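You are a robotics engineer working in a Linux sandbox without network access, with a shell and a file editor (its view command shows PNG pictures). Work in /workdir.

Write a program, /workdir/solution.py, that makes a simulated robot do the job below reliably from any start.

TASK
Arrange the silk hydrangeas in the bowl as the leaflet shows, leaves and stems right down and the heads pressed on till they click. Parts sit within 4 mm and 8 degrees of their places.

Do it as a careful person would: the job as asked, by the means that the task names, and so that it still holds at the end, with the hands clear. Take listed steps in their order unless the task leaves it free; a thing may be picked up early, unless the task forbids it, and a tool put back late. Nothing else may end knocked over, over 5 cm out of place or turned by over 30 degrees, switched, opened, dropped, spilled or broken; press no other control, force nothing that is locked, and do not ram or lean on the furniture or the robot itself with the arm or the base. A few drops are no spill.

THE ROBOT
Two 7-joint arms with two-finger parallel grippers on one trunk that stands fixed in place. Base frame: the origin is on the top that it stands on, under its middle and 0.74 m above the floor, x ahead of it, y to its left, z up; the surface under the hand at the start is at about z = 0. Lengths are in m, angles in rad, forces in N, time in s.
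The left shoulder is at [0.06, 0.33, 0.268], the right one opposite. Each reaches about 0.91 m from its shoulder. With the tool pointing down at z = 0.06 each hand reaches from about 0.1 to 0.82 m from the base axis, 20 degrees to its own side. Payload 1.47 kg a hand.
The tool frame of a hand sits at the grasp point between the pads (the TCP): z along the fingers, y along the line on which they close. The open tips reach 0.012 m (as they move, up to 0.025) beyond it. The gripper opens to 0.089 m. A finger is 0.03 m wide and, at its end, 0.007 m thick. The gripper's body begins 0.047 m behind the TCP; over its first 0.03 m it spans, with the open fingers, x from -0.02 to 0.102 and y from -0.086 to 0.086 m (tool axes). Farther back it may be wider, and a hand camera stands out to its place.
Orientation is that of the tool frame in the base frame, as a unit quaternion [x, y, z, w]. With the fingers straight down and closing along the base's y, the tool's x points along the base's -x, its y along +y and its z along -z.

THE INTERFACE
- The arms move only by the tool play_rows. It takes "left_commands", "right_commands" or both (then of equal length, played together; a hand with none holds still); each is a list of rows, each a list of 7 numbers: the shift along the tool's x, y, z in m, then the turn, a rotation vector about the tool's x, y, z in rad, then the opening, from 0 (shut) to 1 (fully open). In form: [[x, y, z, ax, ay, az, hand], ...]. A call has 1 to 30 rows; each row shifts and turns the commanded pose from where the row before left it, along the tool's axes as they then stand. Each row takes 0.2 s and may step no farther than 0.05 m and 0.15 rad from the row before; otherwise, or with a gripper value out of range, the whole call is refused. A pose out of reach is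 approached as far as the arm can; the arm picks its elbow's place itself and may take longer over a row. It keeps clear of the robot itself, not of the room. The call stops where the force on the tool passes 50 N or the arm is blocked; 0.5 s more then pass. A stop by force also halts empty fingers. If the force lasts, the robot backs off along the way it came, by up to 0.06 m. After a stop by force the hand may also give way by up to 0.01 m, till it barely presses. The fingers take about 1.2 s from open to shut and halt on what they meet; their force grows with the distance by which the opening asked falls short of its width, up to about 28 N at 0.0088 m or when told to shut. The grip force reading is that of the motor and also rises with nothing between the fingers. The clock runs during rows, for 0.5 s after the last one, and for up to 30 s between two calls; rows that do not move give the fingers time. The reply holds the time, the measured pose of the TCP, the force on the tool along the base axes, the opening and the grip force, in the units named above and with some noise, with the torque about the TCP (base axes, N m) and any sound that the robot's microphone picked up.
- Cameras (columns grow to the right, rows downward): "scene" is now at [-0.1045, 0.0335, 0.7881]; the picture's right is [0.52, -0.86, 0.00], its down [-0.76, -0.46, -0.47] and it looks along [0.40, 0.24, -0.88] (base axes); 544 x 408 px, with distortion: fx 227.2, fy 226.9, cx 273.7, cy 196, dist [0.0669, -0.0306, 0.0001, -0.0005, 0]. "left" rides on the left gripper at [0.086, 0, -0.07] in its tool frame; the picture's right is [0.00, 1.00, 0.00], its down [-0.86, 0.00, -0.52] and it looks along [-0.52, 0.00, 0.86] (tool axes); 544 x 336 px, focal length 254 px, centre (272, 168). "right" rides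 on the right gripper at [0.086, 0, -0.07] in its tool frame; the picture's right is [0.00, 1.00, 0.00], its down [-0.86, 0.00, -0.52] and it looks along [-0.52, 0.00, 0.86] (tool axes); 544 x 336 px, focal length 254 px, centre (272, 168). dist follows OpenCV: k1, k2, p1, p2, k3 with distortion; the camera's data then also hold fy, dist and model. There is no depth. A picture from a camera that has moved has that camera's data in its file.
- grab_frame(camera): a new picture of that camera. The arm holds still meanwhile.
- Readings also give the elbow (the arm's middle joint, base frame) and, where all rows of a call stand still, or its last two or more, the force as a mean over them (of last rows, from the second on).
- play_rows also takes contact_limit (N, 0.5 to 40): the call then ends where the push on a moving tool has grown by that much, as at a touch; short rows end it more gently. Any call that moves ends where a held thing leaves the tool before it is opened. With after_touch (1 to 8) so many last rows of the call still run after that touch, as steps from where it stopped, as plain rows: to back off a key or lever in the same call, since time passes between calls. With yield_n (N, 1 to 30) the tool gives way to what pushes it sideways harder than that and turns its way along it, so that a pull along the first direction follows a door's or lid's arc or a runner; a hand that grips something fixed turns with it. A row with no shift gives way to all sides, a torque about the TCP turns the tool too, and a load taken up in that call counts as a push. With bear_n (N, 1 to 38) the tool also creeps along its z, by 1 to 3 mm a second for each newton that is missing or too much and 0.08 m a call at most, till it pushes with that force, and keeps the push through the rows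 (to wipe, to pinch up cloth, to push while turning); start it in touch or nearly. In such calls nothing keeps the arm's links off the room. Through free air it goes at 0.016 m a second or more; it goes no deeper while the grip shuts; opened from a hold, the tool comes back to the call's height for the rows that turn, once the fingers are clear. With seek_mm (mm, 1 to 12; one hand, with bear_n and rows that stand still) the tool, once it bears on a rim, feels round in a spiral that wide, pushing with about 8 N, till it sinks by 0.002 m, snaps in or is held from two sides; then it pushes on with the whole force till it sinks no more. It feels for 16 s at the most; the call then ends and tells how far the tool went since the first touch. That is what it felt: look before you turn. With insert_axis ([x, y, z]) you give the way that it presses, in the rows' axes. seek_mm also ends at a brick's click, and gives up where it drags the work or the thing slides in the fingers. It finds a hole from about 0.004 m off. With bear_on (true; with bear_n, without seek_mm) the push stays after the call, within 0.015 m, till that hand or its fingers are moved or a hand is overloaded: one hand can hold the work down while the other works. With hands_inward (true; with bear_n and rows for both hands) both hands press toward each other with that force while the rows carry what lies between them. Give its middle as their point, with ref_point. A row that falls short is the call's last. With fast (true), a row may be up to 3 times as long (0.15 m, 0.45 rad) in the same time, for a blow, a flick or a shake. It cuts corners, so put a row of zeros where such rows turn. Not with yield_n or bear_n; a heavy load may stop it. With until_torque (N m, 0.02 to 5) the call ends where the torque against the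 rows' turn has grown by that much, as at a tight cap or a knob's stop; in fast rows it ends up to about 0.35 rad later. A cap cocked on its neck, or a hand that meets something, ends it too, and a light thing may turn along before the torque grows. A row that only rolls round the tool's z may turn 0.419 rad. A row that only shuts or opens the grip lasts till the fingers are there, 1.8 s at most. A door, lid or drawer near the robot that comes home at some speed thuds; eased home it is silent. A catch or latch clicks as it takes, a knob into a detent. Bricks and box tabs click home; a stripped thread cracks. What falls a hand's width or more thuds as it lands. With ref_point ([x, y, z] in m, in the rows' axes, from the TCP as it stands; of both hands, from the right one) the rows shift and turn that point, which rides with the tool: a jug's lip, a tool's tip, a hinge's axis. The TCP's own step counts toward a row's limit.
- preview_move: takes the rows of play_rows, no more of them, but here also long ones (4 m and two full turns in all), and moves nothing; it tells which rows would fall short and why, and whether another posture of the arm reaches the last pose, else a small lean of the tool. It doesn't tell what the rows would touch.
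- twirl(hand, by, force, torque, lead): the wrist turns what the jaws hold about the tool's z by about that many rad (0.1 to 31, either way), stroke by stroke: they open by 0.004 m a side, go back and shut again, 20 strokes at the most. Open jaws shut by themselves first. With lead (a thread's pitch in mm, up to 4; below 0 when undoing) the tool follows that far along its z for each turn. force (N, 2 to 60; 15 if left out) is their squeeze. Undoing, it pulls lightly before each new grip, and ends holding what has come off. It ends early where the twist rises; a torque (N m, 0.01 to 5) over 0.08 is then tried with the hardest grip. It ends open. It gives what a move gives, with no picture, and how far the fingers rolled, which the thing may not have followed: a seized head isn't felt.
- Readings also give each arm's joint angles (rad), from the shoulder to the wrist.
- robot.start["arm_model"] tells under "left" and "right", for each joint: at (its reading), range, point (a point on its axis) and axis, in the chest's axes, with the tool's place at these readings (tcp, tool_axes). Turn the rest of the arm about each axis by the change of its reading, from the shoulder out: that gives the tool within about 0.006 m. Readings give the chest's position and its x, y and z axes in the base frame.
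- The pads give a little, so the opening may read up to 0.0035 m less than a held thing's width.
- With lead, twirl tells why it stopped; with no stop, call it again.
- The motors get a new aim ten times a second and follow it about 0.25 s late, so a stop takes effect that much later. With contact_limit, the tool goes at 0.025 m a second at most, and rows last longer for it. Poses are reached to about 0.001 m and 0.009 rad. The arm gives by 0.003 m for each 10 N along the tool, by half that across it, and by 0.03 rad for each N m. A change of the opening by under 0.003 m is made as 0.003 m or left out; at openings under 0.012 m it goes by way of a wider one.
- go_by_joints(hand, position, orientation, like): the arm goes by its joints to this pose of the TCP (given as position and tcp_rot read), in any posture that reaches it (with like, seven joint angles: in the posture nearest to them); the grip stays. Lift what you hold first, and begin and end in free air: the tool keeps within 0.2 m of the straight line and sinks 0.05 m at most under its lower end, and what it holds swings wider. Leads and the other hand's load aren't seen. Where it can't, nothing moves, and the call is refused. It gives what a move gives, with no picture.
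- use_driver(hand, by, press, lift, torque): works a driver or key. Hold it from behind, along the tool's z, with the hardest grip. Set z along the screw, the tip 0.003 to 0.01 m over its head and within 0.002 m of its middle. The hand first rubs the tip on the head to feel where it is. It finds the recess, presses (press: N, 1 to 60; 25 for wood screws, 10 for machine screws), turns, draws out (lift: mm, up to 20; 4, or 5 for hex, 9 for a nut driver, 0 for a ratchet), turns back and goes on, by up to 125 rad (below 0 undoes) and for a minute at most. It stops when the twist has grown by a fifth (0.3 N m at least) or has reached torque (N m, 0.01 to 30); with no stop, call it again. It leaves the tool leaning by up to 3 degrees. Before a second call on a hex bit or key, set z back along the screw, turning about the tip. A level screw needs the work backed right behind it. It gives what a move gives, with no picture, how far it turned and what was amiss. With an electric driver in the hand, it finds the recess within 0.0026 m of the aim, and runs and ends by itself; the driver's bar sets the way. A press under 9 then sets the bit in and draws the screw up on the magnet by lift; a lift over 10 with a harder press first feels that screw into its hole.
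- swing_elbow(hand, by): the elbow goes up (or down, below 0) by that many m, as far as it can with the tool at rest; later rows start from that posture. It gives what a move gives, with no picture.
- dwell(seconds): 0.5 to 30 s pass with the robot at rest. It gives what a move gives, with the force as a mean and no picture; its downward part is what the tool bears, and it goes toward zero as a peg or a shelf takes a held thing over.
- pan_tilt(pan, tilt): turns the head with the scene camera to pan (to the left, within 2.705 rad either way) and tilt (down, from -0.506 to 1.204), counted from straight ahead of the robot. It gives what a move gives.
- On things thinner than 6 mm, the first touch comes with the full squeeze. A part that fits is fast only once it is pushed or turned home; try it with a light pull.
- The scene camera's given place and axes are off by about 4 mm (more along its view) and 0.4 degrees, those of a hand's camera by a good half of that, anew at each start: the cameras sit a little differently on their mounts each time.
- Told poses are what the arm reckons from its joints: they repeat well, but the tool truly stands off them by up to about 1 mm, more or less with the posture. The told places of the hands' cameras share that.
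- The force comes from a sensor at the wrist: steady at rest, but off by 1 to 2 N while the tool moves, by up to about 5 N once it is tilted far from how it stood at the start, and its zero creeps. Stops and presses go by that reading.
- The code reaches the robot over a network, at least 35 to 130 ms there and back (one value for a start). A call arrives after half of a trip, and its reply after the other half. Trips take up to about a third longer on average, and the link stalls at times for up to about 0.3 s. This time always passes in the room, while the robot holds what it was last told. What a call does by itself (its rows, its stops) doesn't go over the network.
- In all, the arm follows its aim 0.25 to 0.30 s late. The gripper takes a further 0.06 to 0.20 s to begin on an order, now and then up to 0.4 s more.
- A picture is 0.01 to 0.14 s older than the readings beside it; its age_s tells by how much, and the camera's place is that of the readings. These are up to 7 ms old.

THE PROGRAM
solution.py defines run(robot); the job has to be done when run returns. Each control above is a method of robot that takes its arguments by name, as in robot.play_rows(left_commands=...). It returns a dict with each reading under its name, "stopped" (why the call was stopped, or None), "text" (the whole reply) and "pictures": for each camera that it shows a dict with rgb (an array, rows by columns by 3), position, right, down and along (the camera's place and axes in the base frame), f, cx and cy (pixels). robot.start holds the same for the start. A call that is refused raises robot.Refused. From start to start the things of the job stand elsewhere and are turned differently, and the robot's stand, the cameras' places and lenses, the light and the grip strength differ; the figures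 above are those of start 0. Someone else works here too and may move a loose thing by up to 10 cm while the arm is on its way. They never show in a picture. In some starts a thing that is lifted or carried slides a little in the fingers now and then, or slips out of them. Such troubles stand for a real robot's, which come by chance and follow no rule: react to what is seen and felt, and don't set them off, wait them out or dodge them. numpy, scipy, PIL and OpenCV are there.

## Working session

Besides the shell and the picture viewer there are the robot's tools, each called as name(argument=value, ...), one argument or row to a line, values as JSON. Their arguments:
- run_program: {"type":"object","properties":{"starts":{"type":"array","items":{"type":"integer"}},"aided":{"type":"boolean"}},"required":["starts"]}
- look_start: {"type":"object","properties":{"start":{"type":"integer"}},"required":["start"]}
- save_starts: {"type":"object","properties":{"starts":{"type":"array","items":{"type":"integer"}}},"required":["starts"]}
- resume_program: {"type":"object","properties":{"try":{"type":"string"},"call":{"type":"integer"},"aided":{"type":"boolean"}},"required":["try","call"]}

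Start 0 reads:
t: 0.0
left_position: [0.3986, 0.522, 0.2851]
left_tcp_rot: [0.0, 1.0, 0.0, 0.0]
left_force: [0.0, 0.0, 0.0]
left_wrist_torque: [0.0, 0.0, 0.0]
left_opening: 0.0888
left_grip_force: 0.0
left_joint angles: [-0.745, -0.307, 0.201, 2.182, 0.063, 1.26, 2.569]
left_elbow: [0.0379, 0.2961, 0.5628]
right_position: [0.3195, 0.0291, 0.3721]
right_tcp_rot: [0.001, 1.0, 0.0, 0.0]
right_force: [0.0, 0.0, 0.0]
right_wrist_torque: [0.0, 0.0, 0.0]
right_opening: 0.0888
right_grip_force: 0.1
right_joint angles: [0.827, -0.11, 0.11, 1.749, 0.012, 1.504, -2.206]
right_elbow: [0.069, -0.3119, 0.5651]
chest position: [-0.0002, -0.0001, 0.2679]
chest axes: [[1.0, 0.0, 0.0], [0.0, 1.0, 0.0], [0.0, 0.0, 1.0]]
head pan, tilt: [0.543, 1.084]
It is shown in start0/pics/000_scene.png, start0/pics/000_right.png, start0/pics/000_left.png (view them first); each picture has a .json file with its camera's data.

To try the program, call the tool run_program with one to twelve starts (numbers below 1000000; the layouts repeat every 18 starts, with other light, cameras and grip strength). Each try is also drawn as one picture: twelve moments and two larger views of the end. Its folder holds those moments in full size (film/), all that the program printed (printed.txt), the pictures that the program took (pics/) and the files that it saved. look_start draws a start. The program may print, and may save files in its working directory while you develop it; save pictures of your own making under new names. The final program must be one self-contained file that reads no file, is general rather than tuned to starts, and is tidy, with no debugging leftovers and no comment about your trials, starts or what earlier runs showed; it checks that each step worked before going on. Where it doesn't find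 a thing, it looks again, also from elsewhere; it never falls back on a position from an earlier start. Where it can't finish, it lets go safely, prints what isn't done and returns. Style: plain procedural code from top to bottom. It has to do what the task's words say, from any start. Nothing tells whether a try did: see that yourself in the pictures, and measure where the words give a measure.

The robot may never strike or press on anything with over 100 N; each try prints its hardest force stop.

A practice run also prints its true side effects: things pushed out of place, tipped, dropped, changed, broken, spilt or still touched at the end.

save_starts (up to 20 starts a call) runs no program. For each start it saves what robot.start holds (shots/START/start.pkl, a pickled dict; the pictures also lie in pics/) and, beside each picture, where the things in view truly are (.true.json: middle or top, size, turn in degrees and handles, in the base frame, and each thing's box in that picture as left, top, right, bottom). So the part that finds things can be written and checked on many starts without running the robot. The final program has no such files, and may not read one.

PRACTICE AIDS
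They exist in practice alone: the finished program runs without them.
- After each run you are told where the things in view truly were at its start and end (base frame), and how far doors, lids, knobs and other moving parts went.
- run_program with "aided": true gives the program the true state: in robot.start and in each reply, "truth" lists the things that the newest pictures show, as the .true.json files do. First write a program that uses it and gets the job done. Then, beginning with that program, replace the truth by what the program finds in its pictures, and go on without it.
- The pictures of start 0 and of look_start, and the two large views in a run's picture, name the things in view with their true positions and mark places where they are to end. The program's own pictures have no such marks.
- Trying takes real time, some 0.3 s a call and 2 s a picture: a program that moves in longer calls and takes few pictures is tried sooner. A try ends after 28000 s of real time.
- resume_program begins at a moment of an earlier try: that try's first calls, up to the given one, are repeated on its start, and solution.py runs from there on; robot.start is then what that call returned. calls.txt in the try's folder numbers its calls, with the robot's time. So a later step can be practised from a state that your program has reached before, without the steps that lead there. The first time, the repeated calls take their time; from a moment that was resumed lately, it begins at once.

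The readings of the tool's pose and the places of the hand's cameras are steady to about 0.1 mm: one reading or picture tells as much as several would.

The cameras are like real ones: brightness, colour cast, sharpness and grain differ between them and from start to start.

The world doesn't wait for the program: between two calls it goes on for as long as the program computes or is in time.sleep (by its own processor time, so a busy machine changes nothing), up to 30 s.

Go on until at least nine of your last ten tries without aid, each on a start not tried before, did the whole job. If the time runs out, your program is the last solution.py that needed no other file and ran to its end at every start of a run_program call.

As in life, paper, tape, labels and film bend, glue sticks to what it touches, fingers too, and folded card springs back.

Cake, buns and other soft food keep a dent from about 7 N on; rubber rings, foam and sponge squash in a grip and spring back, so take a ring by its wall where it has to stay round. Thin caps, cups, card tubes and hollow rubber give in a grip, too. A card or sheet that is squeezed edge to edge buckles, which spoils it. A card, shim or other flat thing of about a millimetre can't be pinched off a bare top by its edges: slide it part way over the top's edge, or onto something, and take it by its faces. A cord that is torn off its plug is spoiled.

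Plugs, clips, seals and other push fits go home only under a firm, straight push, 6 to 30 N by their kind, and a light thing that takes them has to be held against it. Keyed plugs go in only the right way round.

```bash
cd /workdir; ls -laR . | head -50; for f in start0/pics/*.json; do echo $f; cat $f; echo; done; nproc; free -g; python3 -c "import numpy, scipy, cv2, PIL; print(numpy.__version__, scipy.__version__, cv2.__version__, PIL.__version__)"
```

```text
.:
total 16
drwxr-xr-x  4 agent agent 4096 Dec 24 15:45 .
drwxr-xr-x 22 root  root  4096 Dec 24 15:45 ..
drwxr-xr-x  2 agent agent 4096 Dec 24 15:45 pics
drwxr-xr-x  3 agent agent 4096 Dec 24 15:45 start0

./pics:
total 8
drwxr-xr-x 2 agent agent 4096 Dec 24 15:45 .
drwxr-xr-x 4 agent agent 4096 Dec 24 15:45 ..

./start0:
total 12
drwxr-xr-x 3 agent agent 4096 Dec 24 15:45 .
drwxr-xr-x 4 agent agent 4096 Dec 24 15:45 ..
drwxr-xr-x 2 agent agent 4096 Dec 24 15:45 pics

./start0/pics:
total 892
drwxr-xr-x 2 agent agent   4096 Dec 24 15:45 .
drwxr-xr-x 3 agent agent   4096 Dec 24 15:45 ..
-rw-r--r-- 1 agent agent    195 Jan  1  1970 000_left.json
-rw-r--r-- 1 agent agent 268117 Jan  1  1970 000_left.png
-rw-r--r-- 1 agent agent    195 Jan  1  1970 000_right.json
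-rw-r--r-- 1 agent agent 331244 Jan  1  1970 000_right.png
-rw-r--r-- 1 agent agent    278 Jan  1  1970 000_scene.json
-rw-r--r-- 1 agent agent 288122 Jan  1  1970 000_scene.png
start0/pics/000_left.json
{"position": [0.313, 0.5214, 0.3551], "right": [0.0009, 1.0, -0.0013], "down": [0.8564, -0.0001, 0.5165], "along": [0.5165, -0.0016, -0.8564], "f": 253.9, "cx": 272.0, "cy": 168.0, "age_s": 0.04}
start0/pics/000_right.json
{"position": [0.234, 0.0291, 0.4426], "right": [0.0014, 1.0, -0.0015], "down": [0.8567, -0.0004, 0.5159], "along": [0.5159, -0.002, -0.8567], "f": 253.9, "cx": 272.0, "cy": 168.0, "age_s": 0.044}
start0/pics/000_scene.json
{"position": [-0.1045, 0.0335, 0.7881], "right": [0.5168, -0.8561, 0.0], "down": [-0.7565, -0.4567, -0.4681], "along": [0.4008, 0.2419, -0.8837], "f": 227.2, "cx": 273.7, "cy": 196.0, "fy": 226.9, "dist": [0.0669, -0.0306, 0.0001, -0.0005, 0], "model": "radial", "age_s": 0.033}
2
               total        used        free      shared  buff/cache   available
Mem:               3           0           3           0           0           3
Swap:              0           0           0
2.3.5 1.16.1 4.12.0 12.3.0
```

View /workdir/start0/pics/000_scene.png

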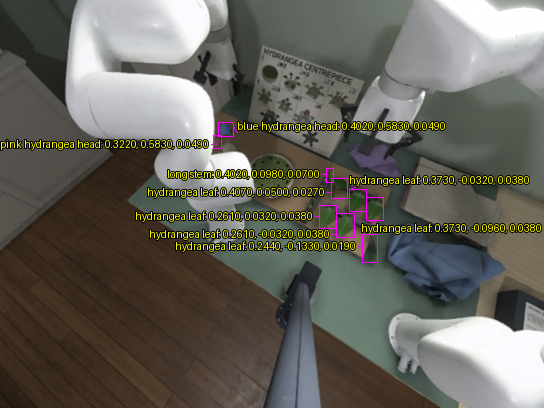

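View /workdir/start0/pics/000_right.png

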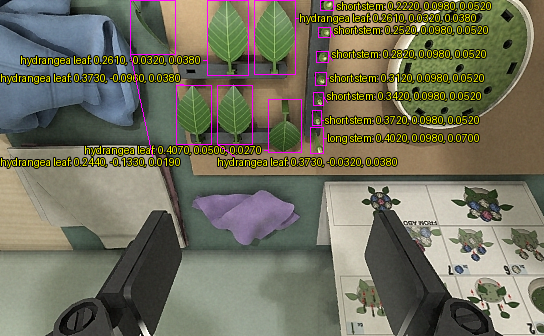

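View /workdir/start0/pics/000_left.png

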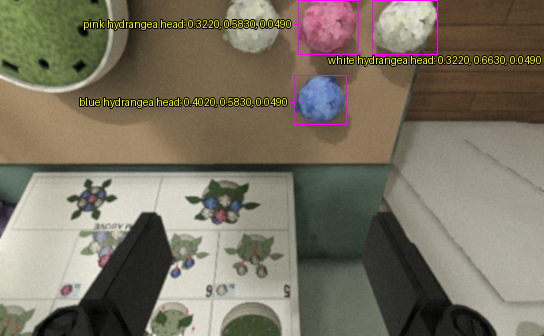

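save_starts(
  starts=[0,1,2,3,4,5,6,7,8,9,10,11,12,13,14,15,16,17],
)

```text
shots/0: start.pkl, pics/000_scene.true.json, pics/000_right.true.json, pics/000_left.true.json
shots/1: start.pkl, pics/000_scene.true.json, pics/000_right.true.json, pics/000_left.true.json
shots/2: start.pkl, pics/000_scene.true.json, pics/000_right.true.json, pics/000_left.true.json
shots/3: start.pkl, pics/000_scene.true.json, pics/000_right.true.json, pics/000_left.true.json
shots/4: start.pkl, pics/000_scene.true.json, pics/000_right.true.json, pics/000_left.true.json
shots/5: start.pkl, pics/000_scene.true.json, pics/000_right.true.json, pics/000_left.true.json
shots/6: start.pkl, pics/000_scene.true.json, pics/000_right.true.json, pics/000_left.true.json
shots/7: start.pkl, pics/000_scene.true.json, pics/000_right.true.json, pics/000_left.true.json
shots/8: start.pkl, pics/000_scene.true.json, pics/000_right.true.json, pics/000_left.true.json
shots/9: start.pkl, pics/000_scene.true.json, pics/000_right.true.json, pics/000_left.true.json
shots/10: start.pkl, pics/000_scene.true.json, pics/000_right.true.json, pics/000_left.true.json
shots/11: start.pkl, pics/000_scene.true.json, pics/000_right.true.json, pics/000_left.true.json
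shots/12: start.pkl, pics/000_scene.true.json, pics/000_right.true.json, pics/000_left.true.json
shots/13: start.pkl, pics/000_scene.true.json, pics/000_right.true.json, pics/000_left.true.json
shots/14: start.pkl, pics/000_scene.true.json, pics/000_right.true.json, pics/000_left.true.json
shots/15: start.pkl, pics/000_scene.true.json, pics/000_right.true.json, pics/000_left.true.json
shots/16: start.pkl, pics/000_scene.true.json, pics/000_right.true.json, pics/000_left.true.json
shots/17: start.pkl, pics/000_scene.true.json, pics/000_right.true.json, pics/000_left.true.json
```

look_start(
  start=1,
)

```text
t: 0.0
left_position: [0.4202, 0.4841, 0.3111]
left_tcp_rot: [-0.001, 1.0, -0.001, 0.0]
left_force: [0.0, 0.0, 0.0]
left_wrist_torque: [0.0, 0.0, 0.0]
left_opening: 0.0888
left_grip_force: 0.0
left_joint angles: [-0.915, -0.332, 0.435, 2.103, 0.143, 1.344, 2.609]
left_elbow: [0.0468, 0.277, 0.561]
right_position: [0.385, 0.0722, 0.3628]
right_tcp_rot: [0.001, 1.0, 0.0, 0.0]
right_force: [0.0, 0.0, 0.0]
right_wrist_torque: [0.0, 0.0, 0.0]
right_opening: 0.0888
right_grip_force: 0.1
right_joint angles: [0.824, 0.148, 0.075, 1.475, -0.012, 1.518, -2.241]
right_elbow: [0.1221, -0.2578, 0.5501]
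chest position: [0.0001, 0.0, 0.268]
chest axes: [[1.0, 0.0, 0.0], [0.0, 1.0, 0.0], [0.0, 0.0, 1.0]]
head pan, tilt: [0.463, 1.047]
pictures: runs/002_start1/pics/000_scene.png, runs/002_start1/pics/000_right.png, runs/002_start1/pics/000_left.png
```

```bash
cd /workdir; ls -R shots/0 runs; for f in shots/0/pics/*.true.json; do echo $f; cat $f; echo; done; python3 -c "
import pickle
d=pickle.load(open('shots/0/start.pkl','rb'))
for k,v in d.items():
    if k=='pictures':
        for c,p in v.items(): print(c,{a:(b if a!='rgb' else b.shape) for a,b in p.items()})
    else: print(k,':',v)
"
```

```text
runs:
002_start1

runs/002_start1:
pics

runs/002_start1/pics:
000_left.json
000_left.png
000_right.json
000_right.png
000_scene.json
000_scene.png

shots/0:
pics
start.pkl

shots/0/pics:
000_left.json
000_left.png
000_left.true.json
000_right.json
000_right.png
000_right.true.json
000_scene.json
000_scene.png
000_scene.true.json
shots/0/pics/000_left.true.json
{"time_s": 0.0, "things": [{"name": "hydrangea leaf", "centre": [0.407, 0.05, 0.027], "size": [0.094, 0.054, 0.045], "yaw": -1.0, "tilt": 12, "foot_top_z": [-0.005, 0.059]}, {"name": "hydrangea leaf", "centre": [0.373, -0.032, 0.038], "size": [0.094, 0.054, 0.045], "yaw": 180.0, "tilt": 4, "foot_top_z": [0.012, 0.063]}, {"name": "hydrangea leaf", "centre": [0.373, -0.096, 0.038], "size": [0.094, 0.054, 0.045], "yaw": 180.0, "tilt": 4, "foot_top_z": [0.012, 0.063]}, {"name": "hydrangea leaf", "centre": [0.261, 0.032, 0.038], "size": [0.094, 0.054, 0.045], "yaw": 180.0, "tilt": 4, "foot_top_z": [0.012, 0.063]}, {"name": "hydrangea leaf", "centre": [0.261, -0.032, 0.038], "size": [0.094, 0.054, 0.045], "yaw": 180.0, "tilt": 4, "foot_top_z": [0.012, 0.063]}, {"name": "hydrangea leaf", "centre": [0.244, -0.133, 0.019],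 "size": [0.094, 0.054, 0.045], "yaw": 30.0, "tilt": 73, "foot_top_z": [-0.021, 0.059]}, {"name": "long stem", "centre": [0.402, 0.098, 0.07], "size": [0.012, 0.011, 0.105], "yaw": -90.0, "tilt": 0, "foot_top_z": [0.017, 0.122]}, {"name": "short stem", "centre": [0.222, 0.098, 0.052], "size": [0.012, 0.011, 0.069], "yaw": -90.0, "tilt": 0, "foot_top_z": [0.017, 0.086]}, {"name": "short stem", "centre": [0.252, 0.098, 0.052], "size": [0.012, 0.011, 0.069], "yaw": -90.0, "tilt": 0, "foot_top_z": [0.017, 0.086]}, {"name": "short stem", "centre": [0.282, 0.098, 0.052], "size": [0.012, 0.011, 0.069], "yaw": -90.0, "tilt": 0, "foot_top_z": [0.017, 0.086]}, {"name": "short stem", "centre": [0.312, 0.098, 0.052], "size": [0.012, 0.011, 0.069], "yaw": -90.0, "tilt": 0, "foot_top_z": [0.017, 0.086]}, {"name": "short stem", "centre": [0.342, 0.098, 0.052], "size": [0.012, 0.011, 0.069], "yaw": -90.0, "tilt": 0, "foot_top_z": [0.017, 0.086]}, {"name": "short stem", "centre": [0.372, 0.098, 0.052], "size": [0.012, 0.011, 0.069], "yaw": -90.0, "tilt": 0, "foot_top_z": [0.017, 0.086]}, {"name": "pink hydrangea head", "centre": [0.322, 0.583, 0.049], "size": [0.052, 0.052, 0.051], "yaw": -90.0, "tilt": 0, "foot_top_z": [0.024, 0.075], "box": [298, 0, 358, 54]}, {"name": "blue hydrangea head", "centre": [0.402, 0.583, 0.049], "size": [0.052, 0.052, 0.051], "yaw": -90.0, "tilt": 0, "foot_top_z": [0.024, 0.075], "box": [294, 75, 346, 124]}, {"name": "white hydrangea head", "centre": [0.322, 0.663, 0.049], "size": [0.052, 0.052, 0.051], "yaw": -90.0, "tilt": 0, "foot_top_z": [0.024, 0.075], "box": [372, 0, 437, 54]}]}
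shots/0/pics/000_right.true.json
{"time_s": 0.0, "things": [{"name": "hydrangea leaf", "centre": [0.407, 0.05, 0.027], "size": [0.094, 0.054, 0.045], "yaw": -1.0, "tilt": 12, "foot_top_z": [-0.005, 0.059], "box": [268, 99, 301, 152]}, {"name": "hydrangea leaf", "centre": [0.373, -0.032, 0.038], "size": [0.094, 0.054, 0.045], "yaw": 180.0, "tilt": 4, "foot_top_z": [0.012, 0.063], "box": [217, 85, 252, 144]}, {"name": "hydrangea leaf", "centre": [0.373, -0.096, 0.038], "size": [0.094, 0.054, 0.045], "yaw": 180.0, "tilt": 4, "foot_top_z": [0.012, 0.063], "box": [176, 85, 211, 144]}, {"name": "hydrangea leaf", "centre": [0.261, 0.032, 0.038], "size": [0.094, 0.054, 0.045], "yaw": 180.0, "tilt": 4, "foot_top_z": [0.012, 0.063], "box": [254, 0, 295, 74]}, {"name": "hydrangea leaf", "centre": [0.261, -0.032, 0.038], "size": [0.094, 0.054, 0.045], "yaw": 180.0, "tilt": 4, "foot_top_z": [0.012, 0.063], "box": [207, 0, 248, 75]}, {"name": "hydrangea leaf", "centre": [0.244, -0.133, 0.019], "size": [0.094, 0.054, 0.045], "yaw": 30.0, "tilt": 73, "foot_top_z": [-0.021, 0.059], "box": [130, 0, 175, 54]}, {"name": "long stem", "centre": [0.402, 0.098, 0.07], "size": [0.012, 0.011, 0.105], "yaw": -90.0, "tilt": 0, "foot_top_z": [0.017, 0.122], "box": [310, 127, 323, 153]}, {"name": "short stem", "centre": [0.222, 0.098, 0.052], "size": [0.012, 0.011, 0.069], "yaw": -90.0, "tilt": 0, "foot_top_z": [0.017, 0.086], "box": [320, 0, 333, 10]}, {"name": "short stem", "centre": [0.252, 0.098, 0.052], "size": [0.012, 0.011, 0.069], "yaw": -90.0, "tilt": 0, "foot_top_z": [0.017, 0.086], "box": [318, 27, 330, 37]}, {"name": "short stem", "centre": [0.282, 0.098, 0.052], "size": [0.012, 0.011, 0.069], "yaw": -90.0, "tilt": 0, "foot_top_z": [0.017, 0.086], "box": [316, 51, 328, 62]}, {"name": "short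 stem", "centre": [0.312, 0.098, 0.052], "size": [0.012, 0.011, 0.069], "yaw": -90.0, "tilt": 0, "foot_top_z": [0.017, 0.086], "box": [315, 72, 326, 85]}, {"name": "short stem", "centre": [0.342, 0.098, 0.052], "size": [0.012, 0.011, 0.069], "yaw": -90.0, "tilt": 0, "foot_top_z": [0.017, 0.086], "box": [313, 92, 323, 105]}, {"name": "short stem", "centre": [0.372, 0.098, 0.052], "size": [0.012, 0.011, 0.069], "yaw": -90.0, "tilt": 0, "foot_top_z": [0.017, 0.086], "box": [312, 110, 321, 125]}, {"name": "pink hydrangea head", "centre": [0.322, 0.583, 0.049], "size": [0.052, 0.052, 0.051], "yaw": -90.0, "tilt": 0, "foot_top_z": [0.024, 0.075]}, {"name": "blue hydrangea head", "centre": [0.402, 0.583, 0.049], "size": [0.052, 0.052, 0.051], "yaw": -90.0, "tilt": 0, "foot_top_z": [0.024, 0.075]}, {"name": "white hydrangea head", "centre": [0.322, 0.663, 0.049], "size": [0.052, 0.052, 0.051], "yaw": -90.0, "tilt": 0, "foot_top_z": [0.024, 0.075]}]}
shots/0/pics/000_scene.true.json
{"time_s": 0.0, "things": [{"name": "hydrangea leaf", "centre": [0.407, 0.05, 0.027], "size": [0.094, 0.054, 0.045], "yaw": -1.0, "tilt": 12, "foot_top_z": [-0.005, 0.059], "box": [331, 178, 347, 198]}, {"name": "hydrangea leaf", "centre": [0.373, -0.032, 0.038], "size": [0.094, 0.054, 0.045], "yaw": 180.0, "tilt": 4, "foot_top_z": [0.012, 0.063], "box": [349, 189, 366, 211]}, {"name": "hydrangea leaf", "centre": [0.373, -0.096, 0.038], "size": [0.094, 0.054, 0.045], "yaw": 180.0, "tilt": 4, "foot_top_z": [0.012, 0.063], "box": [366, 197, 383, 220]}, {"name": "hydrangea leaf", "centre": [0.261, 0.032, 0.038], "size": [0.094, 0.054, 0.045], "yaw": 180.0, "tilt": 4, "foot_top_z": [0.012, 0.063], "box": [319, 205, 336, 228]}, {"name": "hydrangea leaf", "centre": [0.261, -0.032, 0.038], "size": [0.094, 0.054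, 0.045], "yaw": 180.0, "tilt": 4, "foot_top_z": [0.012, 0.063], "box": [336, 213, 354, 237]}, {"name": "hydrangea leaf", "centre": [0.244, -0.133, 0.019], "size": [0.094, 0.054, 0.045], "yaw": 30.0, "tilt": 73, "foot_top_z": [-0.021, 0.059], "box": [362, 234, 377, 262]}, {"name": "long stem", "centre": [0.402, 0.098, 0.07], "size": [0.012, 0.011, 0.105], "yaw": -90.0, "tilt": 0, "foot_top_z": [0.017, 0.122], "box": [326, 168, 333, 182]}, {"name": "short stem", "centre": [0.222, 0.098, 0.052], "size": [0.012, 0.011, 0.069], "yaw": -90.0, "tilt": 0, "foot_top_z": [0.017, 0.086]}, {"name": "short stem", "centre": [0.252, 0.098, 0.052], "size": [0.012, 0.011, 0.069], "yaw": -90.0, "tilt": 0, "foot_top_z": [0.017, 0.086]}, {"name": "short stem", "centre": [0.282, 0.098, 0.052], "size": [0.012, 0.011, 0.069], "yaw": -90.0, "tilt": 0, "foot_top_z": [0.017, 0.086]}, {"name": "short stem", "centre": [0.312, 0.098, 0.052], "size": [0.012, 0.011, 0.069], "yaw": -90.0, "tilt": 0, "foot_top_z": [0.017, 0.086]}, {"name": "short stem", "centre": [0.342, 0.098, 0.052], "size": [0.012, 0.011, 0.069], "yaw": -90.0, "tilt": 0, "foot_top_z": [0.017, 0.086]}, {"name": "short stem", "centre": [0.372, 0.098, 0.052], "size": [0.012, 0.011, 0.069], "yaw": -90.0, "tilt": 0, "foot_top_z": [0.017, 0.086]}, {"name": "pink hydrangea head", "centre": [0.322, 0.583, 0.049], "size": [0.052, 0.052, 0.051], "yaw": -90.0, "tilt": 0, "foot_top_z": [0.024, 0.075], "box": [213, 135, 221, 148]}, {"name": "blue hydrangea head", "centre": [0.402, 0.583, 0.049], "size": [0.052, 0.052, 0.051], "yaw": -90.0, "tilt": 0, "foot_top_z": [0.024, 0.075], "box": [218, 122, 233, 136]}, {"name": "white hydrangea head", "centre": [0.322, 0.663, 0.049], "size": [0.052, 0.052, 0.051], "yaw": -90.0, "tilt": 0, "foot_top_z": [0.024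, 0.075]}]}
stopped : None
text : t: 0.0
left_position: [0.3986, 0.522, 0.2851]
left_tcp_rot: [0.0, 1.0, 0.0, 0.0]
left_force: [0.0, 0.0, 0.0]
left_wrist_torque: [0.0, 0.0, 0.0]
left_opening: 0.0888
left_grip_force: 0.0
left_joint angles: [-0.745, -0.307, 0.201, 2.182, 0.063, 1.26, 2.569]
left_elbow: [0.0379, 0.2961, 0.5628]
right_position: [0.3195, 0.0291, 0.3721]
right_tcp_rot: [0.001, 1.0, 0.0, 0.0]
right_force: [0.0, 0.0, 0.0]
right_wrist_torque: [0.0, 0.0, 0.0]
right_opening: 0.0888
right_grip_force: 0.1
right_joint angles: [0.827, -0.11, 0.11, 1.749, 0.012, 1.504, -2.206]
right_elbow: [0.069, -0.3119, 0.5651]
chest position: [-0.0002, -0.0001, 0.2679]
chest axes: [[1.0, 0.0, 0.0], [0.0, 1.0, 0.0], [0.0, 0.0, 1.0]]
head pan, tilt: [0.543, 1.084]
t : 0.0
left_position : [0.3986, 0.522, 0.2851]
left_tcp_rot : [0.0, 1.0, 0.0, 0.0]
left_force : [0.0, 0.0, 0.0]
left_wrist_torque : [0.0, 0.0, 0.0]
left_opening : 0.0888
left_grip_force : 0.0
left_joint angles : [-0.745, -0.307, 0.201, 2.182, 0.063, 1.26, 2.569]
left_elbow : [0.0379, 0.2961, 0.5628]
right_position : [0.3195, 0.0291, 0.3721]
right_tcp_rot : [0.001, 1.0, 0.0, 0.0]
right_force : [0.0, 0.0, 0.0]
right_wrist_torque : [0.0, 0.0, 0.0]
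right_opening : 0.0888
right_grip_force : 0.1
right_joint angles : [0.827, -0.11, 0.11, 1.749, 0.012, 1.504, -2.206]
right_elbow : [0.069, -0.3119, 0.5651]
chest position : [-0.0002, -0.0001, 0.2679]
chest axes : [[1.0, 0.0, 0.0], [0.0, 1.0, 0.0], [0.0, 0.0, 1.0]]
head pan, tilt : [0.543, 1.084]
scene {'position': array([-0.1045,  0.0335,  0.7881]), 'right': array([ 0.5168, -0.8561,  0.    ]), 'down': array([-0.7565, -0.4567, -0.4681]), 'along': array([ 0.4008,  0.2419, -0.8837]), 'f': 227.2, 'cx': 273.7, 'cy': 196.0, 'fy': 226.9, 'dist': array([ 0.0669, -0.0306,  0.0001, -0.0005,  0.    ]), 'model': 'radial', 'age_s': 0.033, 'rgb': (408, 544, 3)}
right {'position': array([0.234 , 0.0291, 0.4426]), 'right': array([ 0.0014,  1.    , -0.0015]), 'down': array([ 8.567e-01, -4.000e-04,  5.159e-01]), 'along': array([ 0.5159, -0.002 , -0.8567]), 'f': 253.9, 'cx': 272.0, 'cy': 168.0, 'age_s': 0.044, 'rgb': (336, 544, 3)}
left {'position': array([0.313 , 0.5214, 0.3551]), 'right': array([ 9.0e-04,  1.0e+00, -1.3e-03]), 'down': array([ 8.564e-01, -1.000e-04,  5.165e-01]), 'along': array([ 0.5165, -0.0016, -0.8564]), 'f': 253.9, 'cx': 272.0, 'cy': 168.0, 'age_s': 0.04, 'rgb': (336, 544, 3)}
arm_model : {'left': {'at': [-0.74543, -0.30665, 0.20124, 2.18236, 0.06336, 1.261, 2.56825], 'range': [[-3.05433, 3.05433], [-2.02458, 2.05949], [-3.05433, 3.05433], [-0.05236, 3.15905], [-3.05433, 3.05433], [-1.65806, 3.10669], [-3.05433, 3.05433]], 'point': [[0.06, 0.33, 0.0], [0.06, 0.33, 0.0], [-0.005, 0.27, 0.2794], [0.0382, 0.2956, 0.2949], [0.3348, 0.481, 0.264], [0.3348, 0.481, 0.264], [0.3986, 0.5222, 0.167]], 'axis': [[0.0, 0.0, -1.0], [-0.6783, 0.7348, 0.0], [0.2218, 0.2048, -0.9534], [-0.5246, 0.8492, 0.0603], [-0.8003, -0.5161, 0.3051], [-0.5419, 0.8404, 0.0001], [0.0003, 0.0001, 1.0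]], 'slides': [False, False, False, False, False, False, False], 'tcp': [0.3986, 0.5222, 0.0172], 'tool_axes': [[-1.0, 0.0006, 0.0003], [0.0006, 1.0, -0.0001], [-0.0003, -0.0001, -1.0]]}, 'right': {'at': [0.82659, -0.10996, 0.10978, 1.74812, 0.01204, 1.5036, -2.20575], 'range': [[-3.05433, 3.05433], [-2.02458, 2.05949], [-3.05433, 3.05433], [-0.05236, 3.15905], [-3.05433, 3.05433], [-1.65806, 3.10669], [-3.05433, 3.05433]], 'point': [[0.06, -0.33, 0.0], [0.06, -0.33, 0.0], [0.0382, -0.3537, 0.2913], [0.0691, -0.3116, 0.297], [0.2744, -0.0319, 0.351], [0.2744, -0.0319, 0.351], [0.3195, 0.0292, 0.254]], 'axis': [[0.0, 0.0, 1.0], [-0.7356, 0.6774, 0.0], [-0.0744, -0.0807, 0.994], [-0.8049, 0.5932, -0.012], [0.5926, 0.8027, -0.068], [-0.8045, 0.5939, 0.0], [-0.0005, -0.0007, -1.0]], 'slides': [False, False, False, False, False, False, False], 'tcp': [0.3195, 0.0291, 0.1042], 'tool_axes': [[-1.0, 0.001, 0.0005], [0.001, 1.0, -0.0007], [-0.0005, -0.0007, -1.0]]}}
```

View /workdir/runs/002_start1/pics/000_scene.png

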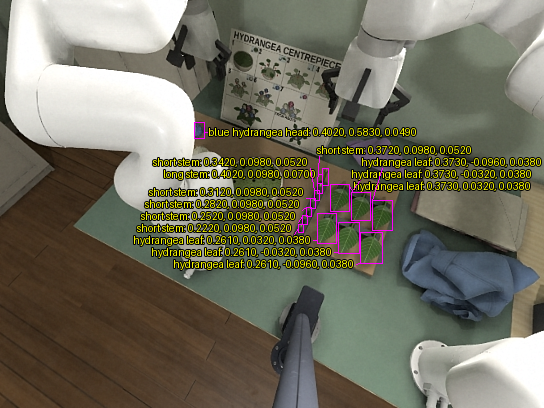

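```bash
cd /workdir; python3 -c "
import json
for s in range(18):
    d=json.load(open(f'shots/{s}/pics/000_scene.true.json'))
    print('== start',s, [k for k in d if k not in('things','time_s')])
    for t in d['things']:
        print('  ',t['name'],t['centre'],t['yaw'],t['tilt'], {k:v for k,v in t.items() if k not in ('name','centre','yaw','tilt','size','box','foot_top_z')})
" | head -230
```

```text
== start 0 []
   hydrangea leaf [0.407, 0.05, 0.027] -1.0 12 {}
   hydrangea leaf [0.373, -0.032, 0.038] 180.0 4 {}
   hydrangea leaf [0.373, -0.096, 0.038] 180.0 4 {}
   hydrangea leaf [0.261, 0.032, 0.038] 180.0 4 {}
   hydrangea leaf [0.261, -0.032, 0.038] 180.0 4 {}
   hydrangea leaf [0.244, -0.133, 0.019] 30.0 73 {}
   long stem [0.402, 0.098, 0.07] -90.0 0 {}
   short stem [0.222, 0.098, 0.052] -90.0 0 {}
   short stem [0.252, 0.098, 0.052] -90.0 0 {}
   short stem [0.282, 0.098, 0.052] -90.0 0 {}
   short stem [0.312, 0.098, 0.052] -90.0 0 {}
   short stem [0.342, 0.098, 0.052] -90.0 0 {}
   short stem [0.372, 0.098, 0.052] -90.0 0 {}
   pink hydrangea head [0.322, 0.583, 0.049] -90.0 0 {}
   blue hydrangea head [0.402, 0.583, 0.049] -90.0 0 {}
   white hydrangea head [0.322, 0.663, 0.049] -90.0 0 {}
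== start 1 []
   hydrangea leaf [0.373, 0.032, 0.038] 180.0 4 {}
   hydrangea leaf [0.373, -0.032, 0.038] 180.0 4 {}
   hydrangea leaf [0.373, -0.096, 0.038] 180.0 4 {}
   hydrangea leaf [0.261, 0.032, 0.038] 180.0 4 {}
   hydrangea leaf [0.261, -0.032, 0.038] 180.0 4 {}
   hydrangea leaf [0.261, -0.096, 0.038] 180.0 4 {}
   long stem [0.402, 0.098, 0.07] -90.0 0 {}
   short stem [0.222, 0.098, 0.052] -90.0 0 {}
   short stem [0.252, 0.098, 0.052] -90.0 0 {}
   short stem [0.282, 0.098, 0.052] -90.0 0 {}
   short stem [0.312, 0.098, 0.052] -90.0 0 {}
   short stem [0.342, 0.098, 0.052] -90.0 0 {}
   short stem [0.372, 0.098, 0.052] -90.0 0 {}
   pink hydrangea head [0.322, 0.583, 0.049] -90.0 0 {}
   blue hydrangea head [0.402, 0.583, 0.049] -90.0 0 {}
   white hydrangea head [0.322, 0.663, 0.049] -90.0 0 {}
== start 2 []
   hydrangea leaf [0.373, 0.032, 0.038] 180.0 4 {}
   hydrangea leaf [0.373, -0.032, 0.038] 180.0 4 {}
   hydrangea leaf [0.373, -0.096, 0.038] 180.0 4 {}
   hydrangea leaf [0.261, 0.032, 0.038] 180.0 4 {}
   hydrangea leaf [0.261, -0.032, 0.038] 180.0 4 {}
   hydrangea leaf [0.261, -0.096, 0.038] 180.0 4 {}
   long stem [0.402, 0.098, 0.07] -90.0 0 {}
   short stem [0.222, 0.098, 0.052] -90.0 0 {}
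   short stem [0.252, 0.098, 0.052] -90.0 0 {}
   short stem [0.282, 0.098, 0.052] -90.0 0 {}
   short stem [0.312, 0.098, 0.052] -90.0 0 {}
   short stem [0.342, 0.098, 0.052] -90.0 0 {}
   short stem [0.372, 0.098, 0.052] -90.0 0 {}
   pink hydrangea head [0.322, 0.583, 0.049] -90.0 0 {}
   white hydrangea head [0.242, 0.663, 0.049] -90.0 0 {}
   blue hydrangea head [0.402, 0.583, 0.049] -90.0 0 {}
== start 3 []
   hydrangea leaf [0.373, 0.032, 0.038] 180.0 4 {}
   hydrangea leaf [0.373, -0.032, 0.038] 180.0 4 {}
   hydrangea leaf [0.373, -0.096, 0.038] 180.0 4 {}
   hydrangea leaf [0.261, 0.032, 0.038] 180.0 4 {}
   hydrangea leaf [0.261, -0.032, 0.038] 180.0 4 {}
   hydrangea leaf [0.261, -0.096, 0.038] 180.0 4 {}
   long stem [0.402, 0.098, 0.07] -90.0 0 {}
   short stem [0.222, 0.098, 0.052] -90.0 0 {}
   short stem [0.252, 0.098, 0.052] -90.0 0 {}
   short stem [0.282, 0.098, 0.052] -90.0 0 {}
   short stem [0.312, 0.098, 0.052] -90.0 0 {}
   short stem [0.342, 0.098, 0.052] -90.0 0 {}
   short stem [0.372, 0.098, 0.052] -90.0 0 {}
   pink hydrangea head [0.322, 0.583, 0.049] -90.0 0 {}
   white hydrangea head [0.242, 0.663, 0.049] -90.0 0 {}
   blue hydrangea head [0.402, 0.583, 0.049] -90.0 0 {}
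== start 4 []
   hydrangea leaf [0.373, 0.032, 0.038] -180.0 4 {}
   hydrangea leaf [0.373, -0.032, 0.038] -180.0 4 {}
   hydrangea leaf [0.486, -0.053, 0.023] -103.0 16 {}
   hydrangea leaf [0.261, 0.032, 0.038] -180.0 4 {}
   hydrangea leaf [0.261, -0.032, 0.038] -180.0 4 {}
   hydrangea leaf [0.261, -0.096, 0.038] -180.0 4 {}
   long stem [0.402, 0.098, 0.07] -90.0 0 {}
   short stem [0.222, 0.098, 0.052] -90.0 0 {}
   short stem [0.252, 0.098, 0.052] -90.0 0 {}
   short stem [0.282, 0.098, 0.052] -90.0 0 {}
   short stem [0.312, 0.098, 0.052] -90.0 0 {}
   short stem [0.342, 0.098, 0.052] -90.0 0 {}
   short stem [0.372, 0.098, 0.052] -90.0 0 {}
   pink hydrangea head [0.322, 0.583, 0.049] -90.0 0 {}
   blue hydrangea head [0.402, 0.583, 0.049] -90.0 0 {}
   white hydrangea head [0.322, 0.663, 0.049] -90.0 0 {}
== start 5 []
   hydrangea leaf [0.47, 0.058, 0.016] 169.0 8 {}
   hydrangea leaf [0.373, -0.032, 0.038] -180.0 4 {}
   hydrangea leaf [0.373, -0.096, 0.038] -180.0 4 {}
   hydrangea leaf [0.261, 0.032, 0.038] -180.0 4 {}
   hydrangea leaf [0.261, -0.032, 0.038] -180.0 4 {}
   hydrangea leaf [0.261, -0.096, 0.038] -180.0 4 {}
   long stem [0.402, 0.098, 0.07] -90.0 0 {}
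   short stem [0.222, 0.098, 0.052] -90.0 0 {}
   short stem [0.252, 0.098, 0.052] -90.0 0 {}
   short stem [0.282, 0.098, 0.052] -90.0 0 {}
   short stem [0.312, 0.098, 0.052] -90.0 0 {}
   short stem [0.342, 0.098, 0.052] -90.0 0 {}
   short stem [0.372, 0.098, 0.052] -90.0 0 {}
   pink hydrangea head [0.322, 0.583, 0.049] -90.0 0 {}
   white hydrangea head [0.242, 0.663, 0.049] -90.0 0 {}
   blue hydrangea head [0.402, 0.583, 0.049] -90.0 0 {}
== start 6 []
   hydrangea leaf [0.482, 0.067, 0.016] 3.0 25 {}
   hydrangea leaf [0.482, -0.058, 0.023] -97.0 16 {}
   hydrangea leaf [0.373, -0.096, 0.038] -180.0 4 {}
   hydrangea leaf [0.261, 0.032, 0.038] -180.0 4 {}
   hydrangea leaf [0.261, -0.032, 0.038] -180.0 4 {}
   hydrangea leaf [0.261, -0.096, 0.038] -180.0 4 {}
   long stem [0.402, 0.098, 0.07] -90.0 0 {}
   short stem [0.312, 0.098, 0.052] -90.0 0 {}
   short stem [0.342, 0.098, 0.052] -90.0 0 {}
   short stem [0.372, 0.098, 0.052] -90.0 0 {}
   pink hydrangea head [0.322, 0.583, 0.049] -90.0 0 {}
   white hydrangea head [0.242, 0.663, 0.049] -90.0 0 {}
   blue hydrangea head [0.402, 0.583, 0.049] -90.0 0 {}
   white hydrangea head [0.322, 0.663, 0.049] -90.0 0 {}
   blue hydrangea head [0.242, 0.503, 0.049] -90.0 0 {}
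   white hydrangea head [0.322, 0.503, 0.049] -90.0 0 {}
== start 7 []
   hydrangea leaf [0.373, 0.032, 0.038] -180.0 4 {}
   hydrangea leaf [0.373, -0.032, 0.038] -180.0 4 {}
   hydrangea leaf [0.372, -0.179, 0.022] -31.0 179 {}
   hydrangea leaf [0.261, 0.032, 0.038] -180.0 4 {}
   hydrangea leaf [0.261, -0.032, 0.038] -180.0 4 {}
   hydrangea leaf [0.261, -0.096, 0.038] -180.0 4 {}
   long stem [0.402, 0.098, 0.07] -90.0 0 {}
   short stem [0.312, 0.098, 0.052] -90.0 0 {}
   short stem [0.342, 0.098, 0.052] -90.0 0 {}
   short stem [0.372, 0.098, 0.052] -90.0 0 {}
   pink hydrangea head [0.322, 0.583, 0.049] -90.0 0 {}
   blue hydrangea head [0.402, 0.583, 0.049] -90.0 0 {}
   white hydrangea head [0.322, 0.663, 0.049] -90.0 0 {}
   white hydrangea head [0.322, 0.503, 0.049] -90.0 0 {}Traceback (most recent call last):
  File "<string>", line 7, in <module>
    print('  ',t['name'],t['centre'],t['yaw'],t['tilt'], {k:v for k,v in t.items() if k not in ('name','centre','yaw','tilt','size','box','foot_top_z')})
                                     ~^^^^^^^
KeyError: 'yaw'
```

```bash
cd /workdir; mkdir -p dev; cat > dev/mont.py <<'E'
import pickle, numpy as np, cv2
for cam in ['scene','right','left']:
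    for part in range(2):
        ims=[]
        for s in range(part*9,part*9+9):
            d=pickle.load(open(f'shots/{s}/start.pkl','rb'))
            im=d['pictures'][cam]['rgb'].copy()
            cv2.putText(im,str(s),(5,25),0,0.9,(255,255,0),2)
            ims.append(im)
        m=np.vstack([np.hstack(ims[i*3:i*3+3]) for i in range(3)])
        cv2.imwrite(f'dev/m_{cam}_{part}.png',m[...,::-1])
E
python3 dev/mont.py
```

```text
(no output)
```

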